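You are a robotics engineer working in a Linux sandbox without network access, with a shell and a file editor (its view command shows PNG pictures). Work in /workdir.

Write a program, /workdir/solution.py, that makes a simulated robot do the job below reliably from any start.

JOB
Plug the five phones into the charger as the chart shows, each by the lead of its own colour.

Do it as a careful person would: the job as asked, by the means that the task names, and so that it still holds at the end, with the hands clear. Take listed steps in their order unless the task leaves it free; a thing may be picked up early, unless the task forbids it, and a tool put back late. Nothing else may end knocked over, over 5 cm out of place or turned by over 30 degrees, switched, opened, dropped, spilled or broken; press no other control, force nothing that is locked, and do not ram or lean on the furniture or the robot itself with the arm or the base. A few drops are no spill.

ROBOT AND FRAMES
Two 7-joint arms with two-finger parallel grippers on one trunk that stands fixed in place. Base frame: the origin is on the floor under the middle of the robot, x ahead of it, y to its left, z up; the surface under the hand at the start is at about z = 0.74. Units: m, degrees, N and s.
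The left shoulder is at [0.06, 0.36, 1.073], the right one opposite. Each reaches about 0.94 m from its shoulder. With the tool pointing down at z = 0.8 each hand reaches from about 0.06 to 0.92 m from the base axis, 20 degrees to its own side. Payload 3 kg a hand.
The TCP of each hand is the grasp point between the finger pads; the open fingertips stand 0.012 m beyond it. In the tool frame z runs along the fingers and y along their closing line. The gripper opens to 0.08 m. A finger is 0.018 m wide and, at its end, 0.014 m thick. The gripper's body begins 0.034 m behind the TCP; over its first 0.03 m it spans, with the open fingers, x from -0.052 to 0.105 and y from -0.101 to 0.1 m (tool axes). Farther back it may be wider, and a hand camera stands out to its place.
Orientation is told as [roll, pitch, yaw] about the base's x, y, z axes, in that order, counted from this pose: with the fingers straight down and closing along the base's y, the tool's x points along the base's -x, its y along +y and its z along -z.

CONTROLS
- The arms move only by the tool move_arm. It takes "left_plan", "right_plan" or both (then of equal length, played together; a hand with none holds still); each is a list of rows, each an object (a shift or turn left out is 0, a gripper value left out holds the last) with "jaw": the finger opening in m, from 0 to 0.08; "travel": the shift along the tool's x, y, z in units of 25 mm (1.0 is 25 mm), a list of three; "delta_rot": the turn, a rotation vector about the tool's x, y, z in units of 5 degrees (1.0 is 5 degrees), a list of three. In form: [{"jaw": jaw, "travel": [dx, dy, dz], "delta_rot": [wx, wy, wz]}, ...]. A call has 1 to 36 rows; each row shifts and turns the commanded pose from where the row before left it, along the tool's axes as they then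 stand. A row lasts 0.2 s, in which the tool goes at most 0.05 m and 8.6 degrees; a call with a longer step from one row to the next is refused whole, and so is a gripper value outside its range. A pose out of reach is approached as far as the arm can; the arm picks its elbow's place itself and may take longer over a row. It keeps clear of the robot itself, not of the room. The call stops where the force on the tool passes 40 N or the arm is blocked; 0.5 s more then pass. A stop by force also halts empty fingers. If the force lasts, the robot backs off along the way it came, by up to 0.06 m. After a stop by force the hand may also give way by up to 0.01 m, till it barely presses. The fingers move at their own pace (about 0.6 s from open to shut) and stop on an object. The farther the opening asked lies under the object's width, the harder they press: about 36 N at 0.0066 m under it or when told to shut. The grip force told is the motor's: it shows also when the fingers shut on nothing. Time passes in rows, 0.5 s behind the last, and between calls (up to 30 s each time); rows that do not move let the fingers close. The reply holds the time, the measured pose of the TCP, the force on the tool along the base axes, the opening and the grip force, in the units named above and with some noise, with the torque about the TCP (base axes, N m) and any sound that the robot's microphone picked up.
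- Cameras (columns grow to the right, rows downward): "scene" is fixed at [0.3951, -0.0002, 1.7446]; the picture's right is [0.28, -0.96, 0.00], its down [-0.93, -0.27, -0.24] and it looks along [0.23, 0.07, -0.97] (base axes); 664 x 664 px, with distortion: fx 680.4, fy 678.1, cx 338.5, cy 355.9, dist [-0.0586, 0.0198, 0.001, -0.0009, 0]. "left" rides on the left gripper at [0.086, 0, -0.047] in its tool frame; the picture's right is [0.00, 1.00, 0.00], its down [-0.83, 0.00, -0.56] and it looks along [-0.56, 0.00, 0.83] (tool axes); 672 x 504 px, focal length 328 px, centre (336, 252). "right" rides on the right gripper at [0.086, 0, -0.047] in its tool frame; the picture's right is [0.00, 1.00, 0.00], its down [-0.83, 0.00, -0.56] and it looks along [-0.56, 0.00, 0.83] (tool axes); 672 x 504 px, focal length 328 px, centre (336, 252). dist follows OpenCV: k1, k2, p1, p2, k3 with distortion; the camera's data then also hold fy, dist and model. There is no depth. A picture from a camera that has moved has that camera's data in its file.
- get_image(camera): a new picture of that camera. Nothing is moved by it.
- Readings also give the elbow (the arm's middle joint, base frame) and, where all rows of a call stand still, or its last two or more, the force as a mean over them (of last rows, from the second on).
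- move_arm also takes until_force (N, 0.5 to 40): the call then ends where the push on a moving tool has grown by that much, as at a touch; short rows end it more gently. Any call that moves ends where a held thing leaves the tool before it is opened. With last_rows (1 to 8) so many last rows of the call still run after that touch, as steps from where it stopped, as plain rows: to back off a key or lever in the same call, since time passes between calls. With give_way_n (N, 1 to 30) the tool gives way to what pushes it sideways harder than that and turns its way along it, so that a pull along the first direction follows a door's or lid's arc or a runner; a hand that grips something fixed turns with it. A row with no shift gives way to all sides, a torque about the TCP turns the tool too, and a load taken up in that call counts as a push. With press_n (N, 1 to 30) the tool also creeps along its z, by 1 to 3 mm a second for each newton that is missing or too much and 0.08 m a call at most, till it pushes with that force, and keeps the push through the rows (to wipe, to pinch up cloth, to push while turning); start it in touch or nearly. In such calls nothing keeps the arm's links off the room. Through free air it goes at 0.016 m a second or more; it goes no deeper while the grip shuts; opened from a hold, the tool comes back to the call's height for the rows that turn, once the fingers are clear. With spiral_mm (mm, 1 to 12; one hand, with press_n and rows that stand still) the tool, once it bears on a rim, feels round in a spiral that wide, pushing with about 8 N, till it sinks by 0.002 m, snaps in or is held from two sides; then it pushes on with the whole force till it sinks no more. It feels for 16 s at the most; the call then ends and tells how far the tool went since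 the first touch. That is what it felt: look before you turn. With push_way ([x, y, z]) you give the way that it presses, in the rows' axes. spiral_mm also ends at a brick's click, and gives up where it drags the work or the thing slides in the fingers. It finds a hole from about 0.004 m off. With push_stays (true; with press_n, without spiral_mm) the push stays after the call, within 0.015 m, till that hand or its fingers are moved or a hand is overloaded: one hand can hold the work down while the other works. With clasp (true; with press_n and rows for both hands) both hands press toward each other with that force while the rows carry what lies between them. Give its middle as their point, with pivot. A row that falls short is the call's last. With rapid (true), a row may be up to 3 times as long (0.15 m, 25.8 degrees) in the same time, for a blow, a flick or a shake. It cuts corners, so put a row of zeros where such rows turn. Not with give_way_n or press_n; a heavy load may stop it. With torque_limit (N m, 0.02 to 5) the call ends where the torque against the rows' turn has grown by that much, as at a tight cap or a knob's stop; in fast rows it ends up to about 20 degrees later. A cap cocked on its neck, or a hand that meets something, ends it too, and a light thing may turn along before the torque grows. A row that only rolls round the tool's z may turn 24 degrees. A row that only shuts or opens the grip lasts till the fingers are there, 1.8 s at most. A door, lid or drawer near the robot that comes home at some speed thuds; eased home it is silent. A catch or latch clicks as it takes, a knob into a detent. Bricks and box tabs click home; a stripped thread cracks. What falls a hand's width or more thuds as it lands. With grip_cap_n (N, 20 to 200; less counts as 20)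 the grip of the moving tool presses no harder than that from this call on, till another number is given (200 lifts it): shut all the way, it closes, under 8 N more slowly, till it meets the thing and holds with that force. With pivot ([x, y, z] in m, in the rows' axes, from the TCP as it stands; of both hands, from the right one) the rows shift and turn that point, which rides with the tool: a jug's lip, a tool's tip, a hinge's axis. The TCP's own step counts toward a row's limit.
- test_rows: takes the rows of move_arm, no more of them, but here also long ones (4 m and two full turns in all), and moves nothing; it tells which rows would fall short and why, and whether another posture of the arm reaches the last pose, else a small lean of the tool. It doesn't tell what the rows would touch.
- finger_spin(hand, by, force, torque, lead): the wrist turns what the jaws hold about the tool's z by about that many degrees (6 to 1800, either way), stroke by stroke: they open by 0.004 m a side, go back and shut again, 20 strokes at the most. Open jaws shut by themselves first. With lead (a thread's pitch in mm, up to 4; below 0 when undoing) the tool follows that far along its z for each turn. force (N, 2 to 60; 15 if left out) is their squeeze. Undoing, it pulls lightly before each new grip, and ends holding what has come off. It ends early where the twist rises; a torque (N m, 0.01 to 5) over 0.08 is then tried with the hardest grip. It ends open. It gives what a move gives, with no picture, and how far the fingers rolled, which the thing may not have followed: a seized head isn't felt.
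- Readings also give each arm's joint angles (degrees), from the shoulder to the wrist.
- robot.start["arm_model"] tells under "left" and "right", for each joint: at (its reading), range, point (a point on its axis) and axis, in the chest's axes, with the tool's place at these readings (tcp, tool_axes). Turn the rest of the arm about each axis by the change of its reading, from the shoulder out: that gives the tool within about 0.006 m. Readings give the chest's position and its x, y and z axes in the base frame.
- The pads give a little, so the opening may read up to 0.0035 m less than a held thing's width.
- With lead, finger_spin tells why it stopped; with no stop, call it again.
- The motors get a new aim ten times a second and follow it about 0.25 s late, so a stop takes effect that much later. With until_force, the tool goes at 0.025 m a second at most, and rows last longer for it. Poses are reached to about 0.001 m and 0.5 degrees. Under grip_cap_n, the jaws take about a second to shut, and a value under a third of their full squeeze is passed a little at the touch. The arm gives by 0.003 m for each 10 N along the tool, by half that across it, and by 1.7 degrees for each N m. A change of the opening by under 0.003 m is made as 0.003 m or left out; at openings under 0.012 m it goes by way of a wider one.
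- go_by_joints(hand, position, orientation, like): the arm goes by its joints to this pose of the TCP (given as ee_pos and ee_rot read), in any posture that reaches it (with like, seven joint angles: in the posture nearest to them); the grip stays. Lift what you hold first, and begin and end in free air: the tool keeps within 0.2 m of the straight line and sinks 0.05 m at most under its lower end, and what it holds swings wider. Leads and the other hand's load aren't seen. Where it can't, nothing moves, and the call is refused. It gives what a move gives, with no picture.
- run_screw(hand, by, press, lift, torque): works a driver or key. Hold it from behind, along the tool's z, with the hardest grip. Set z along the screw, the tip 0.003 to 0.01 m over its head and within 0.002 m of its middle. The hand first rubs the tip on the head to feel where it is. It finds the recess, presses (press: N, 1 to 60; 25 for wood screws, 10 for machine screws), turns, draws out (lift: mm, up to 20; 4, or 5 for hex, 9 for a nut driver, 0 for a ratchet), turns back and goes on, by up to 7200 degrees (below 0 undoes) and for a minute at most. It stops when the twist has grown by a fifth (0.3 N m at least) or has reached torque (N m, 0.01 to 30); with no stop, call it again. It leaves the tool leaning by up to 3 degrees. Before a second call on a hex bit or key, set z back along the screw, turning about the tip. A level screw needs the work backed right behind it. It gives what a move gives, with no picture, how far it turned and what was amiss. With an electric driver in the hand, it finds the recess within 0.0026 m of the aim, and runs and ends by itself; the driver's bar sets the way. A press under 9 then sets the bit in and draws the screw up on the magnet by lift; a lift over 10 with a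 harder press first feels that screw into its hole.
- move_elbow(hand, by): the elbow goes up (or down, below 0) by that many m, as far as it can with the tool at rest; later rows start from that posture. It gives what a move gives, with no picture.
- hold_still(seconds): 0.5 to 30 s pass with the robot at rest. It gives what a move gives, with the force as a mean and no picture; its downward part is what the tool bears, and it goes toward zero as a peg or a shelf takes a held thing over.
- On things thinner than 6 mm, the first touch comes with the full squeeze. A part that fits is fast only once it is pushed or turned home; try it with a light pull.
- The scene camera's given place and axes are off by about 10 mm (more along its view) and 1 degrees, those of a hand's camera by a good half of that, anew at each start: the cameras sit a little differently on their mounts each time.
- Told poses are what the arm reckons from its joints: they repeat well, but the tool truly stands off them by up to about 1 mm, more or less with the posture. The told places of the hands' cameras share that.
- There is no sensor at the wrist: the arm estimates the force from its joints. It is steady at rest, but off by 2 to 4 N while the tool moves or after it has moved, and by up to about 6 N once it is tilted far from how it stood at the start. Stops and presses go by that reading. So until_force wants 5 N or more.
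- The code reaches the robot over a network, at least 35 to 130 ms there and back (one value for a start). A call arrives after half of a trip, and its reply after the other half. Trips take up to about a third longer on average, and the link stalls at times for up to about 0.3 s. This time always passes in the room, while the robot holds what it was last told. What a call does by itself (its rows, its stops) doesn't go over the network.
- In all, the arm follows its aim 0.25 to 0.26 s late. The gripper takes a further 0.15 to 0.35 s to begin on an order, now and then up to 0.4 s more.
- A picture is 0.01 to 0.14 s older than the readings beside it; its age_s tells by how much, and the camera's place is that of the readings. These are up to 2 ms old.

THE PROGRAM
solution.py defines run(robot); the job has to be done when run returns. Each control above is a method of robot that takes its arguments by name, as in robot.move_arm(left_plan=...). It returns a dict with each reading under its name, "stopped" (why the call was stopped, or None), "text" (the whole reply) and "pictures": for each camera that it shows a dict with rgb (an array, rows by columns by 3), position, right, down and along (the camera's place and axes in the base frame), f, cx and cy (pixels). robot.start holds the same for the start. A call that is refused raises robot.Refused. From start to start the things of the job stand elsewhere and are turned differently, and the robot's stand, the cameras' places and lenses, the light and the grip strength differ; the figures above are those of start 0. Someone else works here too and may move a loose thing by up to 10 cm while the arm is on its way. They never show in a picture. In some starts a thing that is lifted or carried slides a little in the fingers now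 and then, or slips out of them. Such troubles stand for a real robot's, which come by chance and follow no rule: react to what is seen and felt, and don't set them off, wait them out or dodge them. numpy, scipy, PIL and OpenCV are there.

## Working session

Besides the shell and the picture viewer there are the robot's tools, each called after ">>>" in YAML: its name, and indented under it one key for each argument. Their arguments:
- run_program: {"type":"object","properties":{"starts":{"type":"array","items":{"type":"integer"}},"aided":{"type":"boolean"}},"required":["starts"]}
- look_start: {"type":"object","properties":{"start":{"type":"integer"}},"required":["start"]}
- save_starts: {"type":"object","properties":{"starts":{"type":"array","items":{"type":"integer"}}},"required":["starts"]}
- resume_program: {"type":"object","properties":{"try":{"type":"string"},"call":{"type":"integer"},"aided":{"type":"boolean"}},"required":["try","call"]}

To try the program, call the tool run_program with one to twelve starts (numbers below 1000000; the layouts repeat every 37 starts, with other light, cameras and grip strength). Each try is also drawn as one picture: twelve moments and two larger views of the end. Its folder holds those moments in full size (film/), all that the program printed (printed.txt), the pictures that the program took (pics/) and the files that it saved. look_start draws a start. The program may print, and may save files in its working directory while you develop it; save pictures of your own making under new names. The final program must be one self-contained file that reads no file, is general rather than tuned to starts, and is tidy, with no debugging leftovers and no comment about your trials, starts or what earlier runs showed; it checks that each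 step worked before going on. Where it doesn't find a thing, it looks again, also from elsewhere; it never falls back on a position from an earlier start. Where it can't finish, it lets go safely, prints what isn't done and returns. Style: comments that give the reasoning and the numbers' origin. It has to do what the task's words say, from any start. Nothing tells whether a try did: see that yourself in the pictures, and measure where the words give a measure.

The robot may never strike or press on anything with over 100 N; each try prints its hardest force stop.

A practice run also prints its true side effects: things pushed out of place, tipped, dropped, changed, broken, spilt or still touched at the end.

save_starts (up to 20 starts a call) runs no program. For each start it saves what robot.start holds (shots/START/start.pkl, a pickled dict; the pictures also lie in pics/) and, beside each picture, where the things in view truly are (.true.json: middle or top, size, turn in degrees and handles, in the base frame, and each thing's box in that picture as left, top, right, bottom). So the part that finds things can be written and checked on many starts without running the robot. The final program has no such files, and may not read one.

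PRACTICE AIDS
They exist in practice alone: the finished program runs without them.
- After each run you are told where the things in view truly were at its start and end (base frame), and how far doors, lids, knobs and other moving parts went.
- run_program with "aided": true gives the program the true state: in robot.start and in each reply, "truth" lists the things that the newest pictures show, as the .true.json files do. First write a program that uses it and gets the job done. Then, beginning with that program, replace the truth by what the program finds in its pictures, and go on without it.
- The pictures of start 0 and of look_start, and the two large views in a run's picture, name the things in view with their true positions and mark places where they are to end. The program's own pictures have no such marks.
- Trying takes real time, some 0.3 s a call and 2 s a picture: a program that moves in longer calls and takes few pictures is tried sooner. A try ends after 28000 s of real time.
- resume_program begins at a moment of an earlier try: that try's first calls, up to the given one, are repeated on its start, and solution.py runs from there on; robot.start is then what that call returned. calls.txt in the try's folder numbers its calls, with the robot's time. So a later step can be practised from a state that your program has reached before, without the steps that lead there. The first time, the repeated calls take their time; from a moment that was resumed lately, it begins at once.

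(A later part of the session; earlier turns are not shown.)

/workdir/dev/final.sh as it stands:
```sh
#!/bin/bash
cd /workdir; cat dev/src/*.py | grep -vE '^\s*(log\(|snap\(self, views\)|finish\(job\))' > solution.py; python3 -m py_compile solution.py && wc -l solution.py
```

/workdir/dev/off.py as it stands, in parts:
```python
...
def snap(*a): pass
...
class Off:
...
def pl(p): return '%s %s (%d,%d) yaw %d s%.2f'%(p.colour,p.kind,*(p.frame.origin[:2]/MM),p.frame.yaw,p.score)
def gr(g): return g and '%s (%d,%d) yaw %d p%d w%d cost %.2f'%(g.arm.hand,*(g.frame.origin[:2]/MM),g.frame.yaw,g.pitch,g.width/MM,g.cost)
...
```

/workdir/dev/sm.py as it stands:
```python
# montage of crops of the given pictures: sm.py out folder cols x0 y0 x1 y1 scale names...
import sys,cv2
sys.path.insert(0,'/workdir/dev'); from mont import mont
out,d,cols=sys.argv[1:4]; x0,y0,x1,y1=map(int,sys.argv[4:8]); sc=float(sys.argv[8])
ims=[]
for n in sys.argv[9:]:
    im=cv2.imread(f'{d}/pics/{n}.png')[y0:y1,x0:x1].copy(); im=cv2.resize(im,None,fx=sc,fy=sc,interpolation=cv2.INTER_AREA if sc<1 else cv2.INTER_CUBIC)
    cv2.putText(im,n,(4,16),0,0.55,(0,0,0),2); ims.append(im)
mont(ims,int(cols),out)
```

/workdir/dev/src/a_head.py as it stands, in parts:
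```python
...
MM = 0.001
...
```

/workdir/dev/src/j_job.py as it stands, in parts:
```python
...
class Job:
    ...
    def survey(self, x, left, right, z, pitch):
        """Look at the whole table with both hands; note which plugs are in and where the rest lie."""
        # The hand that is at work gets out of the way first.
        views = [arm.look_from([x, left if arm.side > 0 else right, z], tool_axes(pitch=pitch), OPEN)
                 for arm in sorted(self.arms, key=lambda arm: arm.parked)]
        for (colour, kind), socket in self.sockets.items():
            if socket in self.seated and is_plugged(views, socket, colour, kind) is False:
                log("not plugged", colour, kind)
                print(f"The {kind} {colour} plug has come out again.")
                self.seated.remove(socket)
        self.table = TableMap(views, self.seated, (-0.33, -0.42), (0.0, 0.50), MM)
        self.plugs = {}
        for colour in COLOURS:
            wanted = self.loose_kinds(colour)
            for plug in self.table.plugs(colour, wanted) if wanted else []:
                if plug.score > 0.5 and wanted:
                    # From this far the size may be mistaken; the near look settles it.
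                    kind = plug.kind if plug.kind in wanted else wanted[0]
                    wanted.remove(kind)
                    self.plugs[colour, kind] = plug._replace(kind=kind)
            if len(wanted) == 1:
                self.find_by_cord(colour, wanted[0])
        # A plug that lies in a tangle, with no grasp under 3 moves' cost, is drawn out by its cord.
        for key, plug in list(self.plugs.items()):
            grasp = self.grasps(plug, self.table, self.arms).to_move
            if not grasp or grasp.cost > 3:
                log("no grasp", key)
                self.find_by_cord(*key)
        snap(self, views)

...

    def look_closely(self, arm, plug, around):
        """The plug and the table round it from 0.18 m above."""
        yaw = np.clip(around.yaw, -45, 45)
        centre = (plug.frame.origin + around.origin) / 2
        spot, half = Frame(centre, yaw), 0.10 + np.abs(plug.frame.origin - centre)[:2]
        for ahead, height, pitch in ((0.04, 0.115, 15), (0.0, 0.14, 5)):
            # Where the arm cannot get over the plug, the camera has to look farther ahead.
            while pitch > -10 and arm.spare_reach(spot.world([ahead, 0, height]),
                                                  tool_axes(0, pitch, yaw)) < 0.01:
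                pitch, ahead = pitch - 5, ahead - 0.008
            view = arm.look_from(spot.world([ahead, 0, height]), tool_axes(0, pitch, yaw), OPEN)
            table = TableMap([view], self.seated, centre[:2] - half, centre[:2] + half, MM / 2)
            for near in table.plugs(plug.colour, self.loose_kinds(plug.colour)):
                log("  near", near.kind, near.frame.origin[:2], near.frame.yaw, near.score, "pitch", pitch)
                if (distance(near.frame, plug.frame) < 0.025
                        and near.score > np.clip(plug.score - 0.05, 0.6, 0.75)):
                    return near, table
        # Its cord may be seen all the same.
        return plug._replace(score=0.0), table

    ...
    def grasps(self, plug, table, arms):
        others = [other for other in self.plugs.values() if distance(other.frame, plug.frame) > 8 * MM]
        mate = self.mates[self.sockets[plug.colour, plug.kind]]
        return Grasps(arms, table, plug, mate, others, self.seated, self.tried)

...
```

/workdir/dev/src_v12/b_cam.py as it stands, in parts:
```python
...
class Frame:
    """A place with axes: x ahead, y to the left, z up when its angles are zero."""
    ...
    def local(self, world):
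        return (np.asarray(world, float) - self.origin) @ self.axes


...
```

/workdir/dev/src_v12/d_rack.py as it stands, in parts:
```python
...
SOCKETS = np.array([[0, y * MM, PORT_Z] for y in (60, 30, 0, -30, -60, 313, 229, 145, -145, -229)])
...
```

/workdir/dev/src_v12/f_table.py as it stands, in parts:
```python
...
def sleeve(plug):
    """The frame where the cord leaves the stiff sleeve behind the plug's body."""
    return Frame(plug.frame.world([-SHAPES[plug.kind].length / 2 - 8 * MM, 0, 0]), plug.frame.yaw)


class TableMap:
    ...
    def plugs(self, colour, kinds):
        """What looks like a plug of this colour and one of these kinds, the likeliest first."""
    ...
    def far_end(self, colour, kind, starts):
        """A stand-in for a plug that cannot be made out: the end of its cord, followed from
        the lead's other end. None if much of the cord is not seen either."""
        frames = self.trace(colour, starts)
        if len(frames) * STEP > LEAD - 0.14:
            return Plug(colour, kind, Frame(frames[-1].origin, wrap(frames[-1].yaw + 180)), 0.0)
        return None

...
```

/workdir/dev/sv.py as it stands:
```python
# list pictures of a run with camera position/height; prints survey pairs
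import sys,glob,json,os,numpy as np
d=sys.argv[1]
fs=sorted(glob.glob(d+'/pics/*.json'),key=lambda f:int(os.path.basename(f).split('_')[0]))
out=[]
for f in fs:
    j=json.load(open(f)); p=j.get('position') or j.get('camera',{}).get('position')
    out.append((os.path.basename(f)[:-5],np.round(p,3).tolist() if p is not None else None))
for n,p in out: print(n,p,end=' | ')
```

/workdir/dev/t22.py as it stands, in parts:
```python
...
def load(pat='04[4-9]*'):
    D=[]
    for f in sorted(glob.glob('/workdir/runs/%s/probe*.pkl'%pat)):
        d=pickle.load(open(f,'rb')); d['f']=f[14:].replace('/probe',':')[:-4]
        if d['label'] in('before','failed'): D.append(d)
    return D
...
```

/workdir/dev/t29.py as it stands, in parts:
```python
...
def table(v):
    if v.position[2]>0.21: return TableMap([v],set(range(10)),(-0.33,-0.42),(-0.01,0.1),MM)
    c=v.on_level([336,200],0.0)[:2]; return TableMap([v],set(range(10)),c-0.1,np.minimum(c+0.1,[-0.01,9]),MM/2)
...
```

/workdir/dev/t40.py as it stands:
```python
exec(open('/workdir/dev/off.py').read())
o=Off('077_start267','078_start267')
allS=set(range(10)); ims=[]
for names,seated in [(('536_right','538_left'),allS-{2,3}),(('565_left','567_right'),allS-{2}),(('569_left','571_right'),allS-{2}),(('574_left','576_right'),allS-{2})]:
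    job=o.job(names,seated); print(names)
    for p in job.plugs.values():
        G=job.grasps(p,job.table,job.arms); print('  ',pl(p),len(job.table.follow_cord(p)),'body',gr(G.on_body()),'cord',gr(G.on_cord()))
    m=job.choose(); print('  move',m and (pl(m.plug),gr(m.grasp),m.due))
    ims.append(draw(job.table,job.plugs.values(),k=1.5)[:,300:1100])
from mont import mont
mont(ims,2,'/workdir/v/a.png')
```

```bash
cd /workdir; head -90 runs/079_start267/log.txt | cut -c1-150; python3 dev/sv.py runs/079_start267 | tr '|' '\n' | awk '{gsub(/[\[\],]/,""); if ($4>0.89 && $4<0.95) printf "%s ", $1}'
```

```text
no grasp ('yellow', 'large')
== survey 0 [0, 1, 3, 4, 5, 6, 7, 8, 9] t 924
yellow large [-0.099  0.033] -42.0 left True 0.004 0.51
  near large [-0.061 -0.014] -133.25 0.9 pitch 15
  near large [-0.03  0.01] 27.67 0.46 pitch 15
  near large [-0.059 -0.015] -139.79 0.79 pitch 5
  near large [-0.042  0.008] 37.97 0.48 pitch 5
  grasp False [-0.156  0.075] 24.0 0 0.4 0.004 0.8
  down [-0.275  0.117 -0.021] None
  gap 0.0022
  put down at [-0.181  0.059] -18.0
  carried [ 0.281 -0.108] None
== survey 1 [0, 1, 3, 4, 5, 6, 7, 8, 9] t 953
yellow large [-0.108  0.028] -163.64 left True 0.017 0.3
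  spread 0.0207
  near large [-0.11   0.028] -162.25 0.96 pitch 15
  grasp False [-0.107  0.029] 180.0 -10 1.2 0.017 0.3
  down [ 0.03  -0.446  0.203] None
  gap 0.0159
  put down at [-0.113  0.149] 127.75
  carried [-0.236 -0.225] None
== survey 2 [0, 1, 3, 4, 5, 6, 7, 8, 9] t 1002
yellow large [-0.105  0.154] -110.0 left True 0.017 0.25
  spread 0.0211
  near large [-0.106  0.154] -109.25 0.97 pitch 15
  grasp True [-0.103  0.162] 0.0 -10 4.4 0.017 0.21
  down [0.58 0.2  3.5 ] None
  gap 0.0
== survey 3 [0, 1, 3, 4, 5, 6, 7, 8, 9] t 1042
yellow large [-0.09   0.156] -112.0 left True 0.017 0.13
  spread 0.0207
  near large [-0.091  0.155] -110.75 0.97 pitch 15
  grasp True [-0.087  0.164] 0.0 -10 4.4 0.017 0.3
  down [-0.325  0.173 -0.497] None
  gap 0.0159
  seen -0.5 -12.33 5.49 0.84
  wants 0.5 2.33
  pushed 0 0 0 [ 6.69 -0.57 -0.42] False
  seen 0.0 -10.5 4.93 0.77
  pushed 6 0 1 [5.74 0.02 0.8 ] False
  seen 0.38 -8.25 3.86 0.85
  wants -0.38 -1.75
  pushed 0 0 0 [ 8.08 -0.69 -0.05] False
  seen -0.5 -4.67 2.21 0.54
  pushed 6 0 1 [ 6.27 -0.29  1.27] False
  seen 0.75 -5.5 2.41 0.61
  pushed 0 0 2 [ 7.28 -0.49  1.55] False
  seen 1.8 -3.2 1.03 0.57
  wants -1.81 -6.8
  pushed 0 0 0 [ 7.21 -0.44 -0.38] False
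  put down at [-0.108  0.024] -25.0
  carried [0.06 0.61] None
== survey 4 [0, 1, 3, 4, 5, 6, 7, 8, 9] t 1154
yellow large [-0.088  0.022] -94.62 left True 0.004 2.31
  near large [-0.09   0.021] -83.5 0.96 pitch 15
  grasp False [-0.112  0.053] 93.0 0 0.4 0.004 0.65
  down [ 0.6  -0.66 -0.12] None
  gap 0.0022
  put down at [-0.183  0.079] 9.5
  carried [-0.97 -0.19] None
== survey 5 [0, 1, 3, 4, 5, 6, 7, 8, 9] t 1185
yellow large [-0.11   0.079] 114.2 left True 0.017 0.39
  spread 0.0207
  near large [-0.127  0.081] -1.0 0.5 pitch 15
  near large [-0.115  0.093] 35.0 0.5 pitch 15
  near large [-0.108  0.093] 11.82 0.6 pitch 5
== survey 6 [0, 1, 3, 4, 5, 6, 7, 8, 9] t 1210
yellow large [-0.11   0.079] 113.75 left True 0.017 1.39
  spread 0.0215
  near large [-0.127  0.08 ] -1.33 0.5 pitch 15
  near large [-0.115  0.092] 36.14 0.49 pitch 15
  near large [-0.109  0.093] 11.88 0.62 pitch 5
== survey 7 [0, 1, 3, 4, 5, 6, 7, 8, 9] t 1235
yellow large [-0.11   0.079] 113.55 left True 0.004 0.95
  near large [-0.115  0.092] 86.1 0.54 pitch 15
  near large [-0.127  0.071] -5.75 0.48 pitch 15
  near large [-0.109  0.077] 112.25 0.67 pitch 5
  near large [-0.105  0.054] -91.0 0.44 pitch 5
  grasp False [-0.096  0.044] -168.0 -10 0.4 0.004 0.74
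  down [ 0.08  0.65 -0.3 ] None
  gap 0.0
== survey 8 [0, 1, 3, 4, 5, 6, 7, 8, 9] t 1261
yellow large [-0.11   0.078] 111.05 left True 0.004 0.8
  near large [-0.119  0.086] 35.69 0.52 pitch 15
  near large [-0.128  0.068] -11.5 0.46 pitch 15
  near large [-0.112  0.083] 107.92 0.63 pitch 5
  near large [-0.108  0.054] -92.75 0.45 pitch 5
  grasp False [-0.1    0.042] -180.0 -18 0.4 0.004 1.75
  down [-0.378 -0.535  0.1  ] None
  STOP stopped in row 1 (left hand): the force on the tool passed its limit at 40 N (the readings [-0.103  0.045  0.015]
577_left 579_left 601_left 624_left 644_left 701_left 723_left 725_left 738_left 740_left 747_left 749_left 763_left 765_left 781_left 803_left 826_left 828_left 848_left 850_left 869_left 871_left 891_left 893_left 912_left 914_left 927_left 929_left 948_left 950_left 964_left 966_left 986_left 988_left 1007_left 1009_left 1029_left 1048_left 1068_left 
```

```bash
cd /workdir && ls runs/079_start267/pics/*.png | sed 's/.*\///' | awk -F_ '$1>565 && $1<770' | tr '\n' ' '; python3 dev/sm.py v/a.png runs/079_start267 4 100 40 600 504 0.9 601_left 624_left 644_left 701_left 723_left 763_left $(ls runs/079_start267/pics/*_left.png | sed 's/.*\///; s/.png//' | awk -F_ '$1>645 && $1<690' | head -6)
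```

```text
568_right.png 571_left.png 573_right.png 577_left.png 579_left.png 591_left.png 593_right.png 601_left.png 614_left.png 616_right.png 624_left.png 634_left.png 636_right.png 644_left.png 655_left.png 662_left.png 666_left.png 673_left.png 677_left.png 681_left.png 696_left.png 698_right.png 701_left.png 713_left.png 715_right.png 723_left.png 725_left.png 728_left.png 730_right.png 738_left.png 740_left.png 742_left.png 744_right.png 747_left.png 749_left.png 758_left.png 760_right.png 763_left.png 765_left.png 
```

View /workdir/v/a.png

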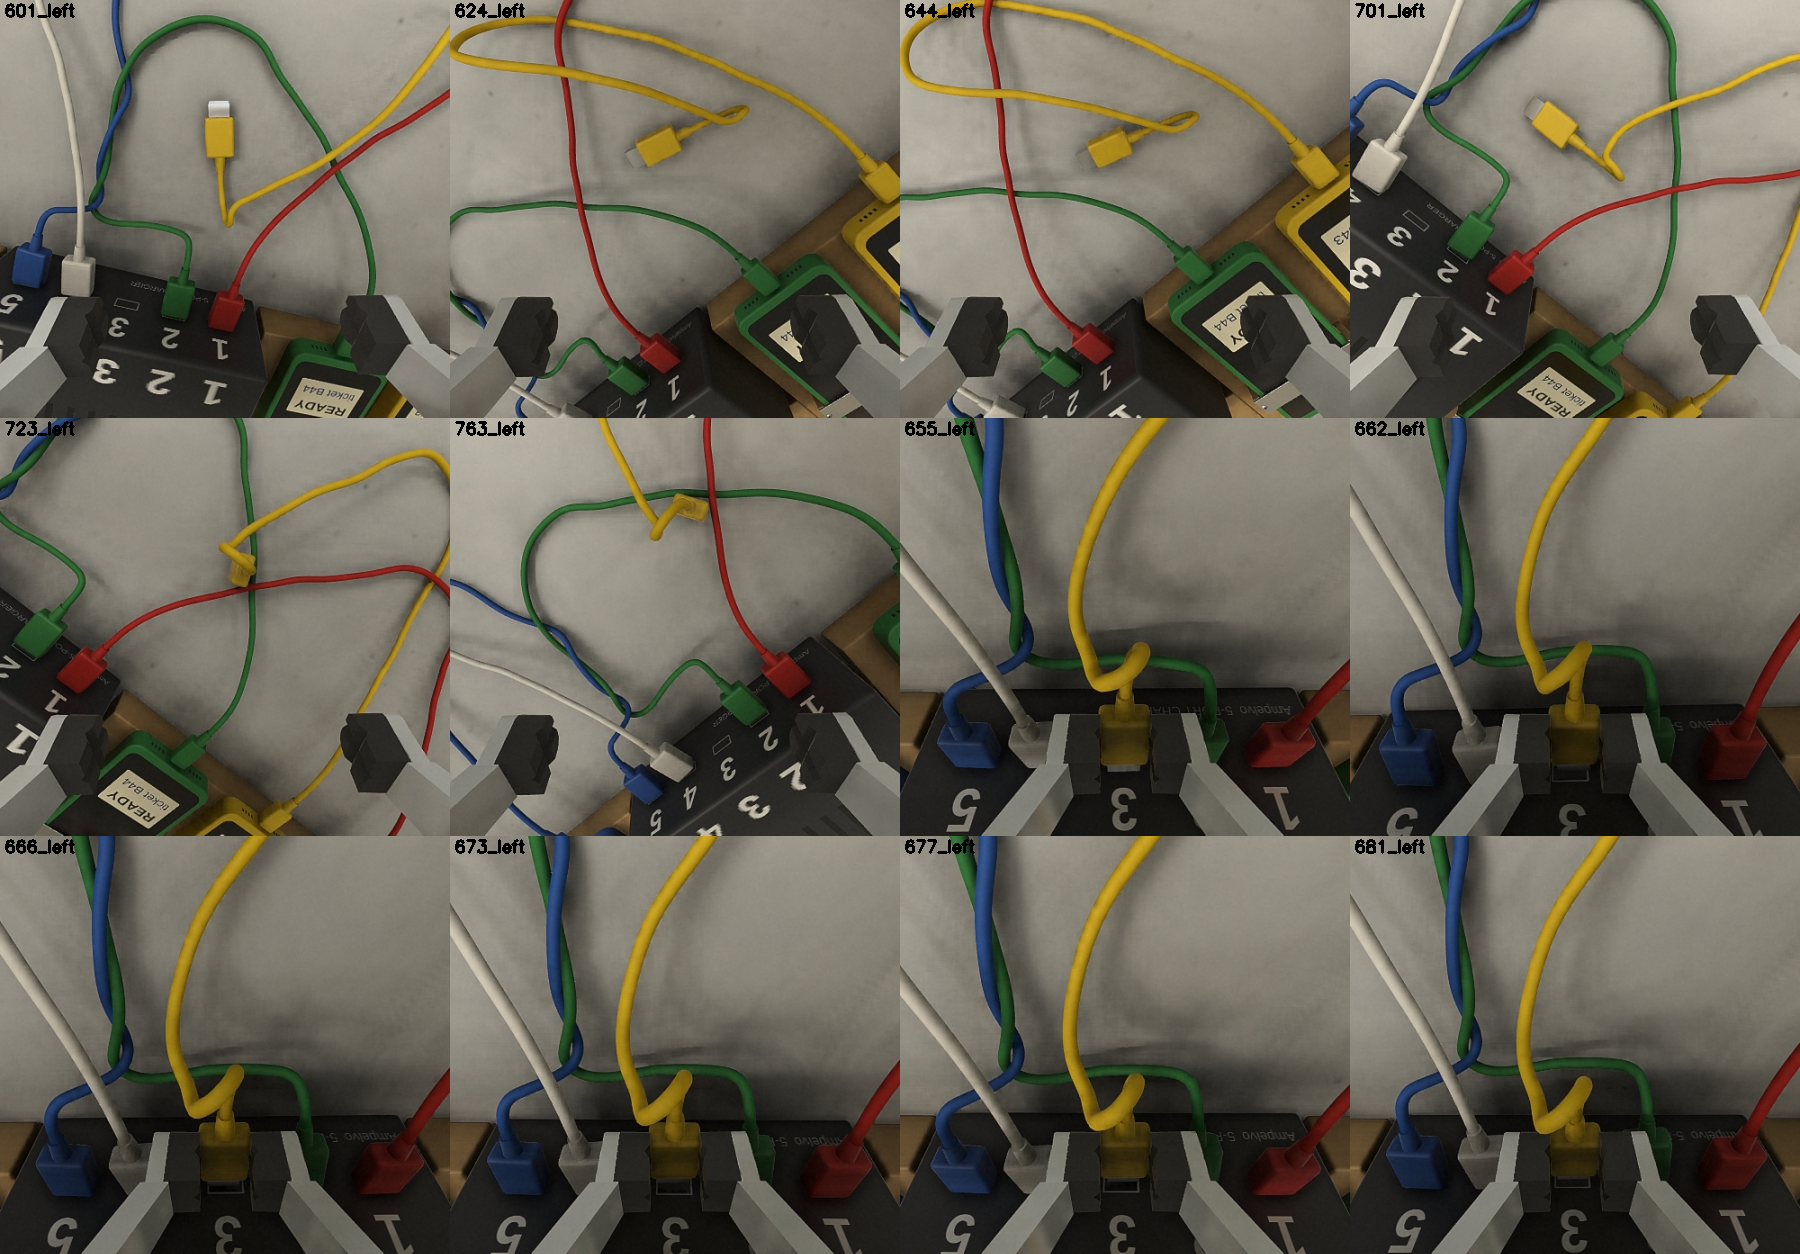

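```bash
cd /workdir && cp dev/src_v12/j_job.py dev/src/j_job.py && python3 - <<'E'
p='dev/src/j_job.py'; s=open(p).read()
old=s[s.index("            if len(wanted) == 1:\n"):s.index("    def look_closely(")]
new='''            if len(wanted) == 1 and (end := self.cord_end(colour, wanted[0])):
                self.plugs[colour, wanted[0]] = end
        # A plug in a tangle, where a grasp costs over three moves, is better drawn out by its cord.
        for key, plug in self.plugs.items():
            if self.effort(plug) > 3 and (end := self.cord_end(*key)):
                self.plugs[key] = min(plug, end, key=self.effort)
                log("tangled", key, self.plugs[key] is end)
        snap(self, views)

    def cord_end(self, colour, kind):
        """A stand-in for this plug where its cord ends, followed from the lead's other end; or None."""
        found = [plug for plug in self.plugs.values() if plug.colour == colour and plug.kind != kind]
        # A seated end's cord hangs in the air, so a slanting view shifts it sideways.
        lane = SOCKETS[self.mates[self.sockets[colour, kind]], 1] + np.arange(-25, 26, 2) * MM
        starts = [sleeve(found[0])] if found else [Frame([-0.02, y, 0]) for y in lane]
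        return self.table.far_end(colour, kind, starts)

    def effort(self, plug):
        """The cost of the best grasp that moves this plug."""
        grasp = self.grasps(plug, self.table, self.arms).to_move
        return grasp.cost if grasp else np.inf

'''
s=s.replace(old,new)
open(p,'w').write(s)
E
cat > dev/t41.py <<'E'
exec(open('/workdir/dev/off.py').read())
import re
for f in sys.argv[1:]:
    o=Off(f); S=pickle.load(open(o.d+'/places.pkl','rb'))
    names=sorted((os.path.basename(x)[:-5] for x in glob.glob(o.d+'/pics/*.json') if 'scene' not in x),key=lambda n:int(n.split('_')[0]))
    sv=[]
    for n in names:
        p=o.arms['right' in n].frame.local(json.load(open(f'{o.d}/pics/{n}.json'))['position'])
        if abs(p[0]+0.212)<0.012 and abs(p[2]-0.285)<0.01: sv.append(n)
    print(f,len(sv)/2,len(S))
    for k in range(min(len(sv)//2,len(S))):
        if len(S[k][0])<10:
            out=[]
            log=lambda *a: out.append(a)
            job=o.job(sv[2*k:2*k+2],S[k][0])
            for a in out:
                if a[0]=='tangled':
                    p=job.plugs[a[1]]; print('  ',k,a,pl(p),gr(job.grasps(p,job.table,job.arms).to_move),'was',np.round(S[k][1].get(job.sockets[a[1]],[np.zeros(3)])[0][:2]/MM))
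E
cd dev; python3 t40.py; (timeout 250 python3 t41.py 076_start1086 076_start245 076_start1055 076_start255 > /tmp/a1.txt 2>&1 & timeout 250 python3 t41.py 076_start242 076_start166 076_start257 072_start1068 > /tmp/a2.txt 2>&1; wait); cat /tmp/a1.txt /tmp/a2.txt
```

```text
    tangled ('yellow', 'large') True
('536_right', '538_left')
   yellow large (-93,29) yaw -30 s0.00 58 body None cord left (-114,44) yaw -42 p0 w4 cost 0.56
   white large (-146,-169) yaw 39 s0.86 75 body right (-148,-171) yaw 39 p-10 w17 cost 0.00 cord right (-166,-186) yaw 39 p0 w4 cost 0.51
  move ('white large (-146,-169) yaw 39 s0.86', 'left (-153,-175) yaw 39 p-10 w17 cost 0.10', True)
    tangled ('yellow', 'large') True
('565_left', '567_right')
   yellow large (-93,29) yaw -30 s0.00 58 body None cord left (-115,43) yaw -42 p0 w4 cost 0.57
  move ('yellow large (-93,29) yaw -30 s0.00', 'left (-115,43) yaw -42 p0 w4 cost 0.57', True)
    tangled ('yellow', 'large') True
('569_left', '571_right')
   yellow large (-106,34) yaw -30 s0.00 56 body None cord left (-163,57) yaw -36 p0 w4 cost 0.84
  move ('yellow large (-106,34) yaw -30 s0.00', 'left (-163,57) yaw -36 p0 w4 cost 0.84', True)
    tangled ('yellow', 'large') True
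('574_left', '576_right')
   yellow large (-11,0) yaw 30 s0.00 75 body None cord left (-82,27) yaw -36 p0 w4 cost 0.87
  move ('yellow large (-11,0) yaw 30 s0.00', 'left (-82,27) yaw -36 p0 w4 cost 0.87', True)
076_start1086 17.0 17
076_start245 18.0 18
076_start1055 19.0 19
076_start255 14.0 14
076_start242 19.0 19
076_start166 17.0 17
076_start257 16.0 16
072_start1068 14.0 14
```

```bash
cd /workdir && dev/final.sh && awk 'length>108' solution.py; grep -nE "^\s*(log|snap|finish)\(|pickle|open\(" solution.py; cp solution.py dev/final_v13.py; cp -r dev/src dev/src_v13; diff dev/final_v12.py solution.py; md5sum solution.py
```

```text
1727 solution.py
1380,1381c1380,1385
<             if len(wanted) == 1:
<                 self.find_by_cord(colour, wanted[0])
---
>             if len(wanted) == 1 and (end := self.cord_end(colour, wanted[0])):
>                 self.plugs[colour, wanted[0]] = end
>         # A plug in a tangle, where a grasp costs over three moves, is better drawn out by its cord.
>         for key, plug in self.plugs.items():
>             if self.effort(plug) > 3 and (end := self.cord_end(*key)):
>                 self.plugs[key] = min(plug, end, key=self.effort)
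1383,1385c1387,1389
<     def find_by_cord(self, colour, kind):
<         """Note where the cord of a hidden plug ends."""
<         found = [plug for plug in self.plugs.values() if plug.colour == colour]
---
>     def cord_end(self, colour, kind):
>         """A stand-in for this plug where its cord ends, followed from the lead's other end; or None."""
>         found = [plug for plug in self.plugs.values() if plug.colour == colour and plug.kind != kind]
1389,1391c1393,1398
<         plug = self.table.far_end(colour, kind, starts)
<         if plug:
<             self.plugs[colour, kind] = plug
---
>         return self.table.far_end(colour, kind, starts)
> 
>     def effort(self, plug):
>         """The cost of the best grasp that moves this plug."""
>         grasp = self.grasps(plug, self.table, self.arms).to_move
>         return grasp.cost if grasp else np.inf
03d573ec51a0e4b0947c6c5b5ed18afc  solution.py
```

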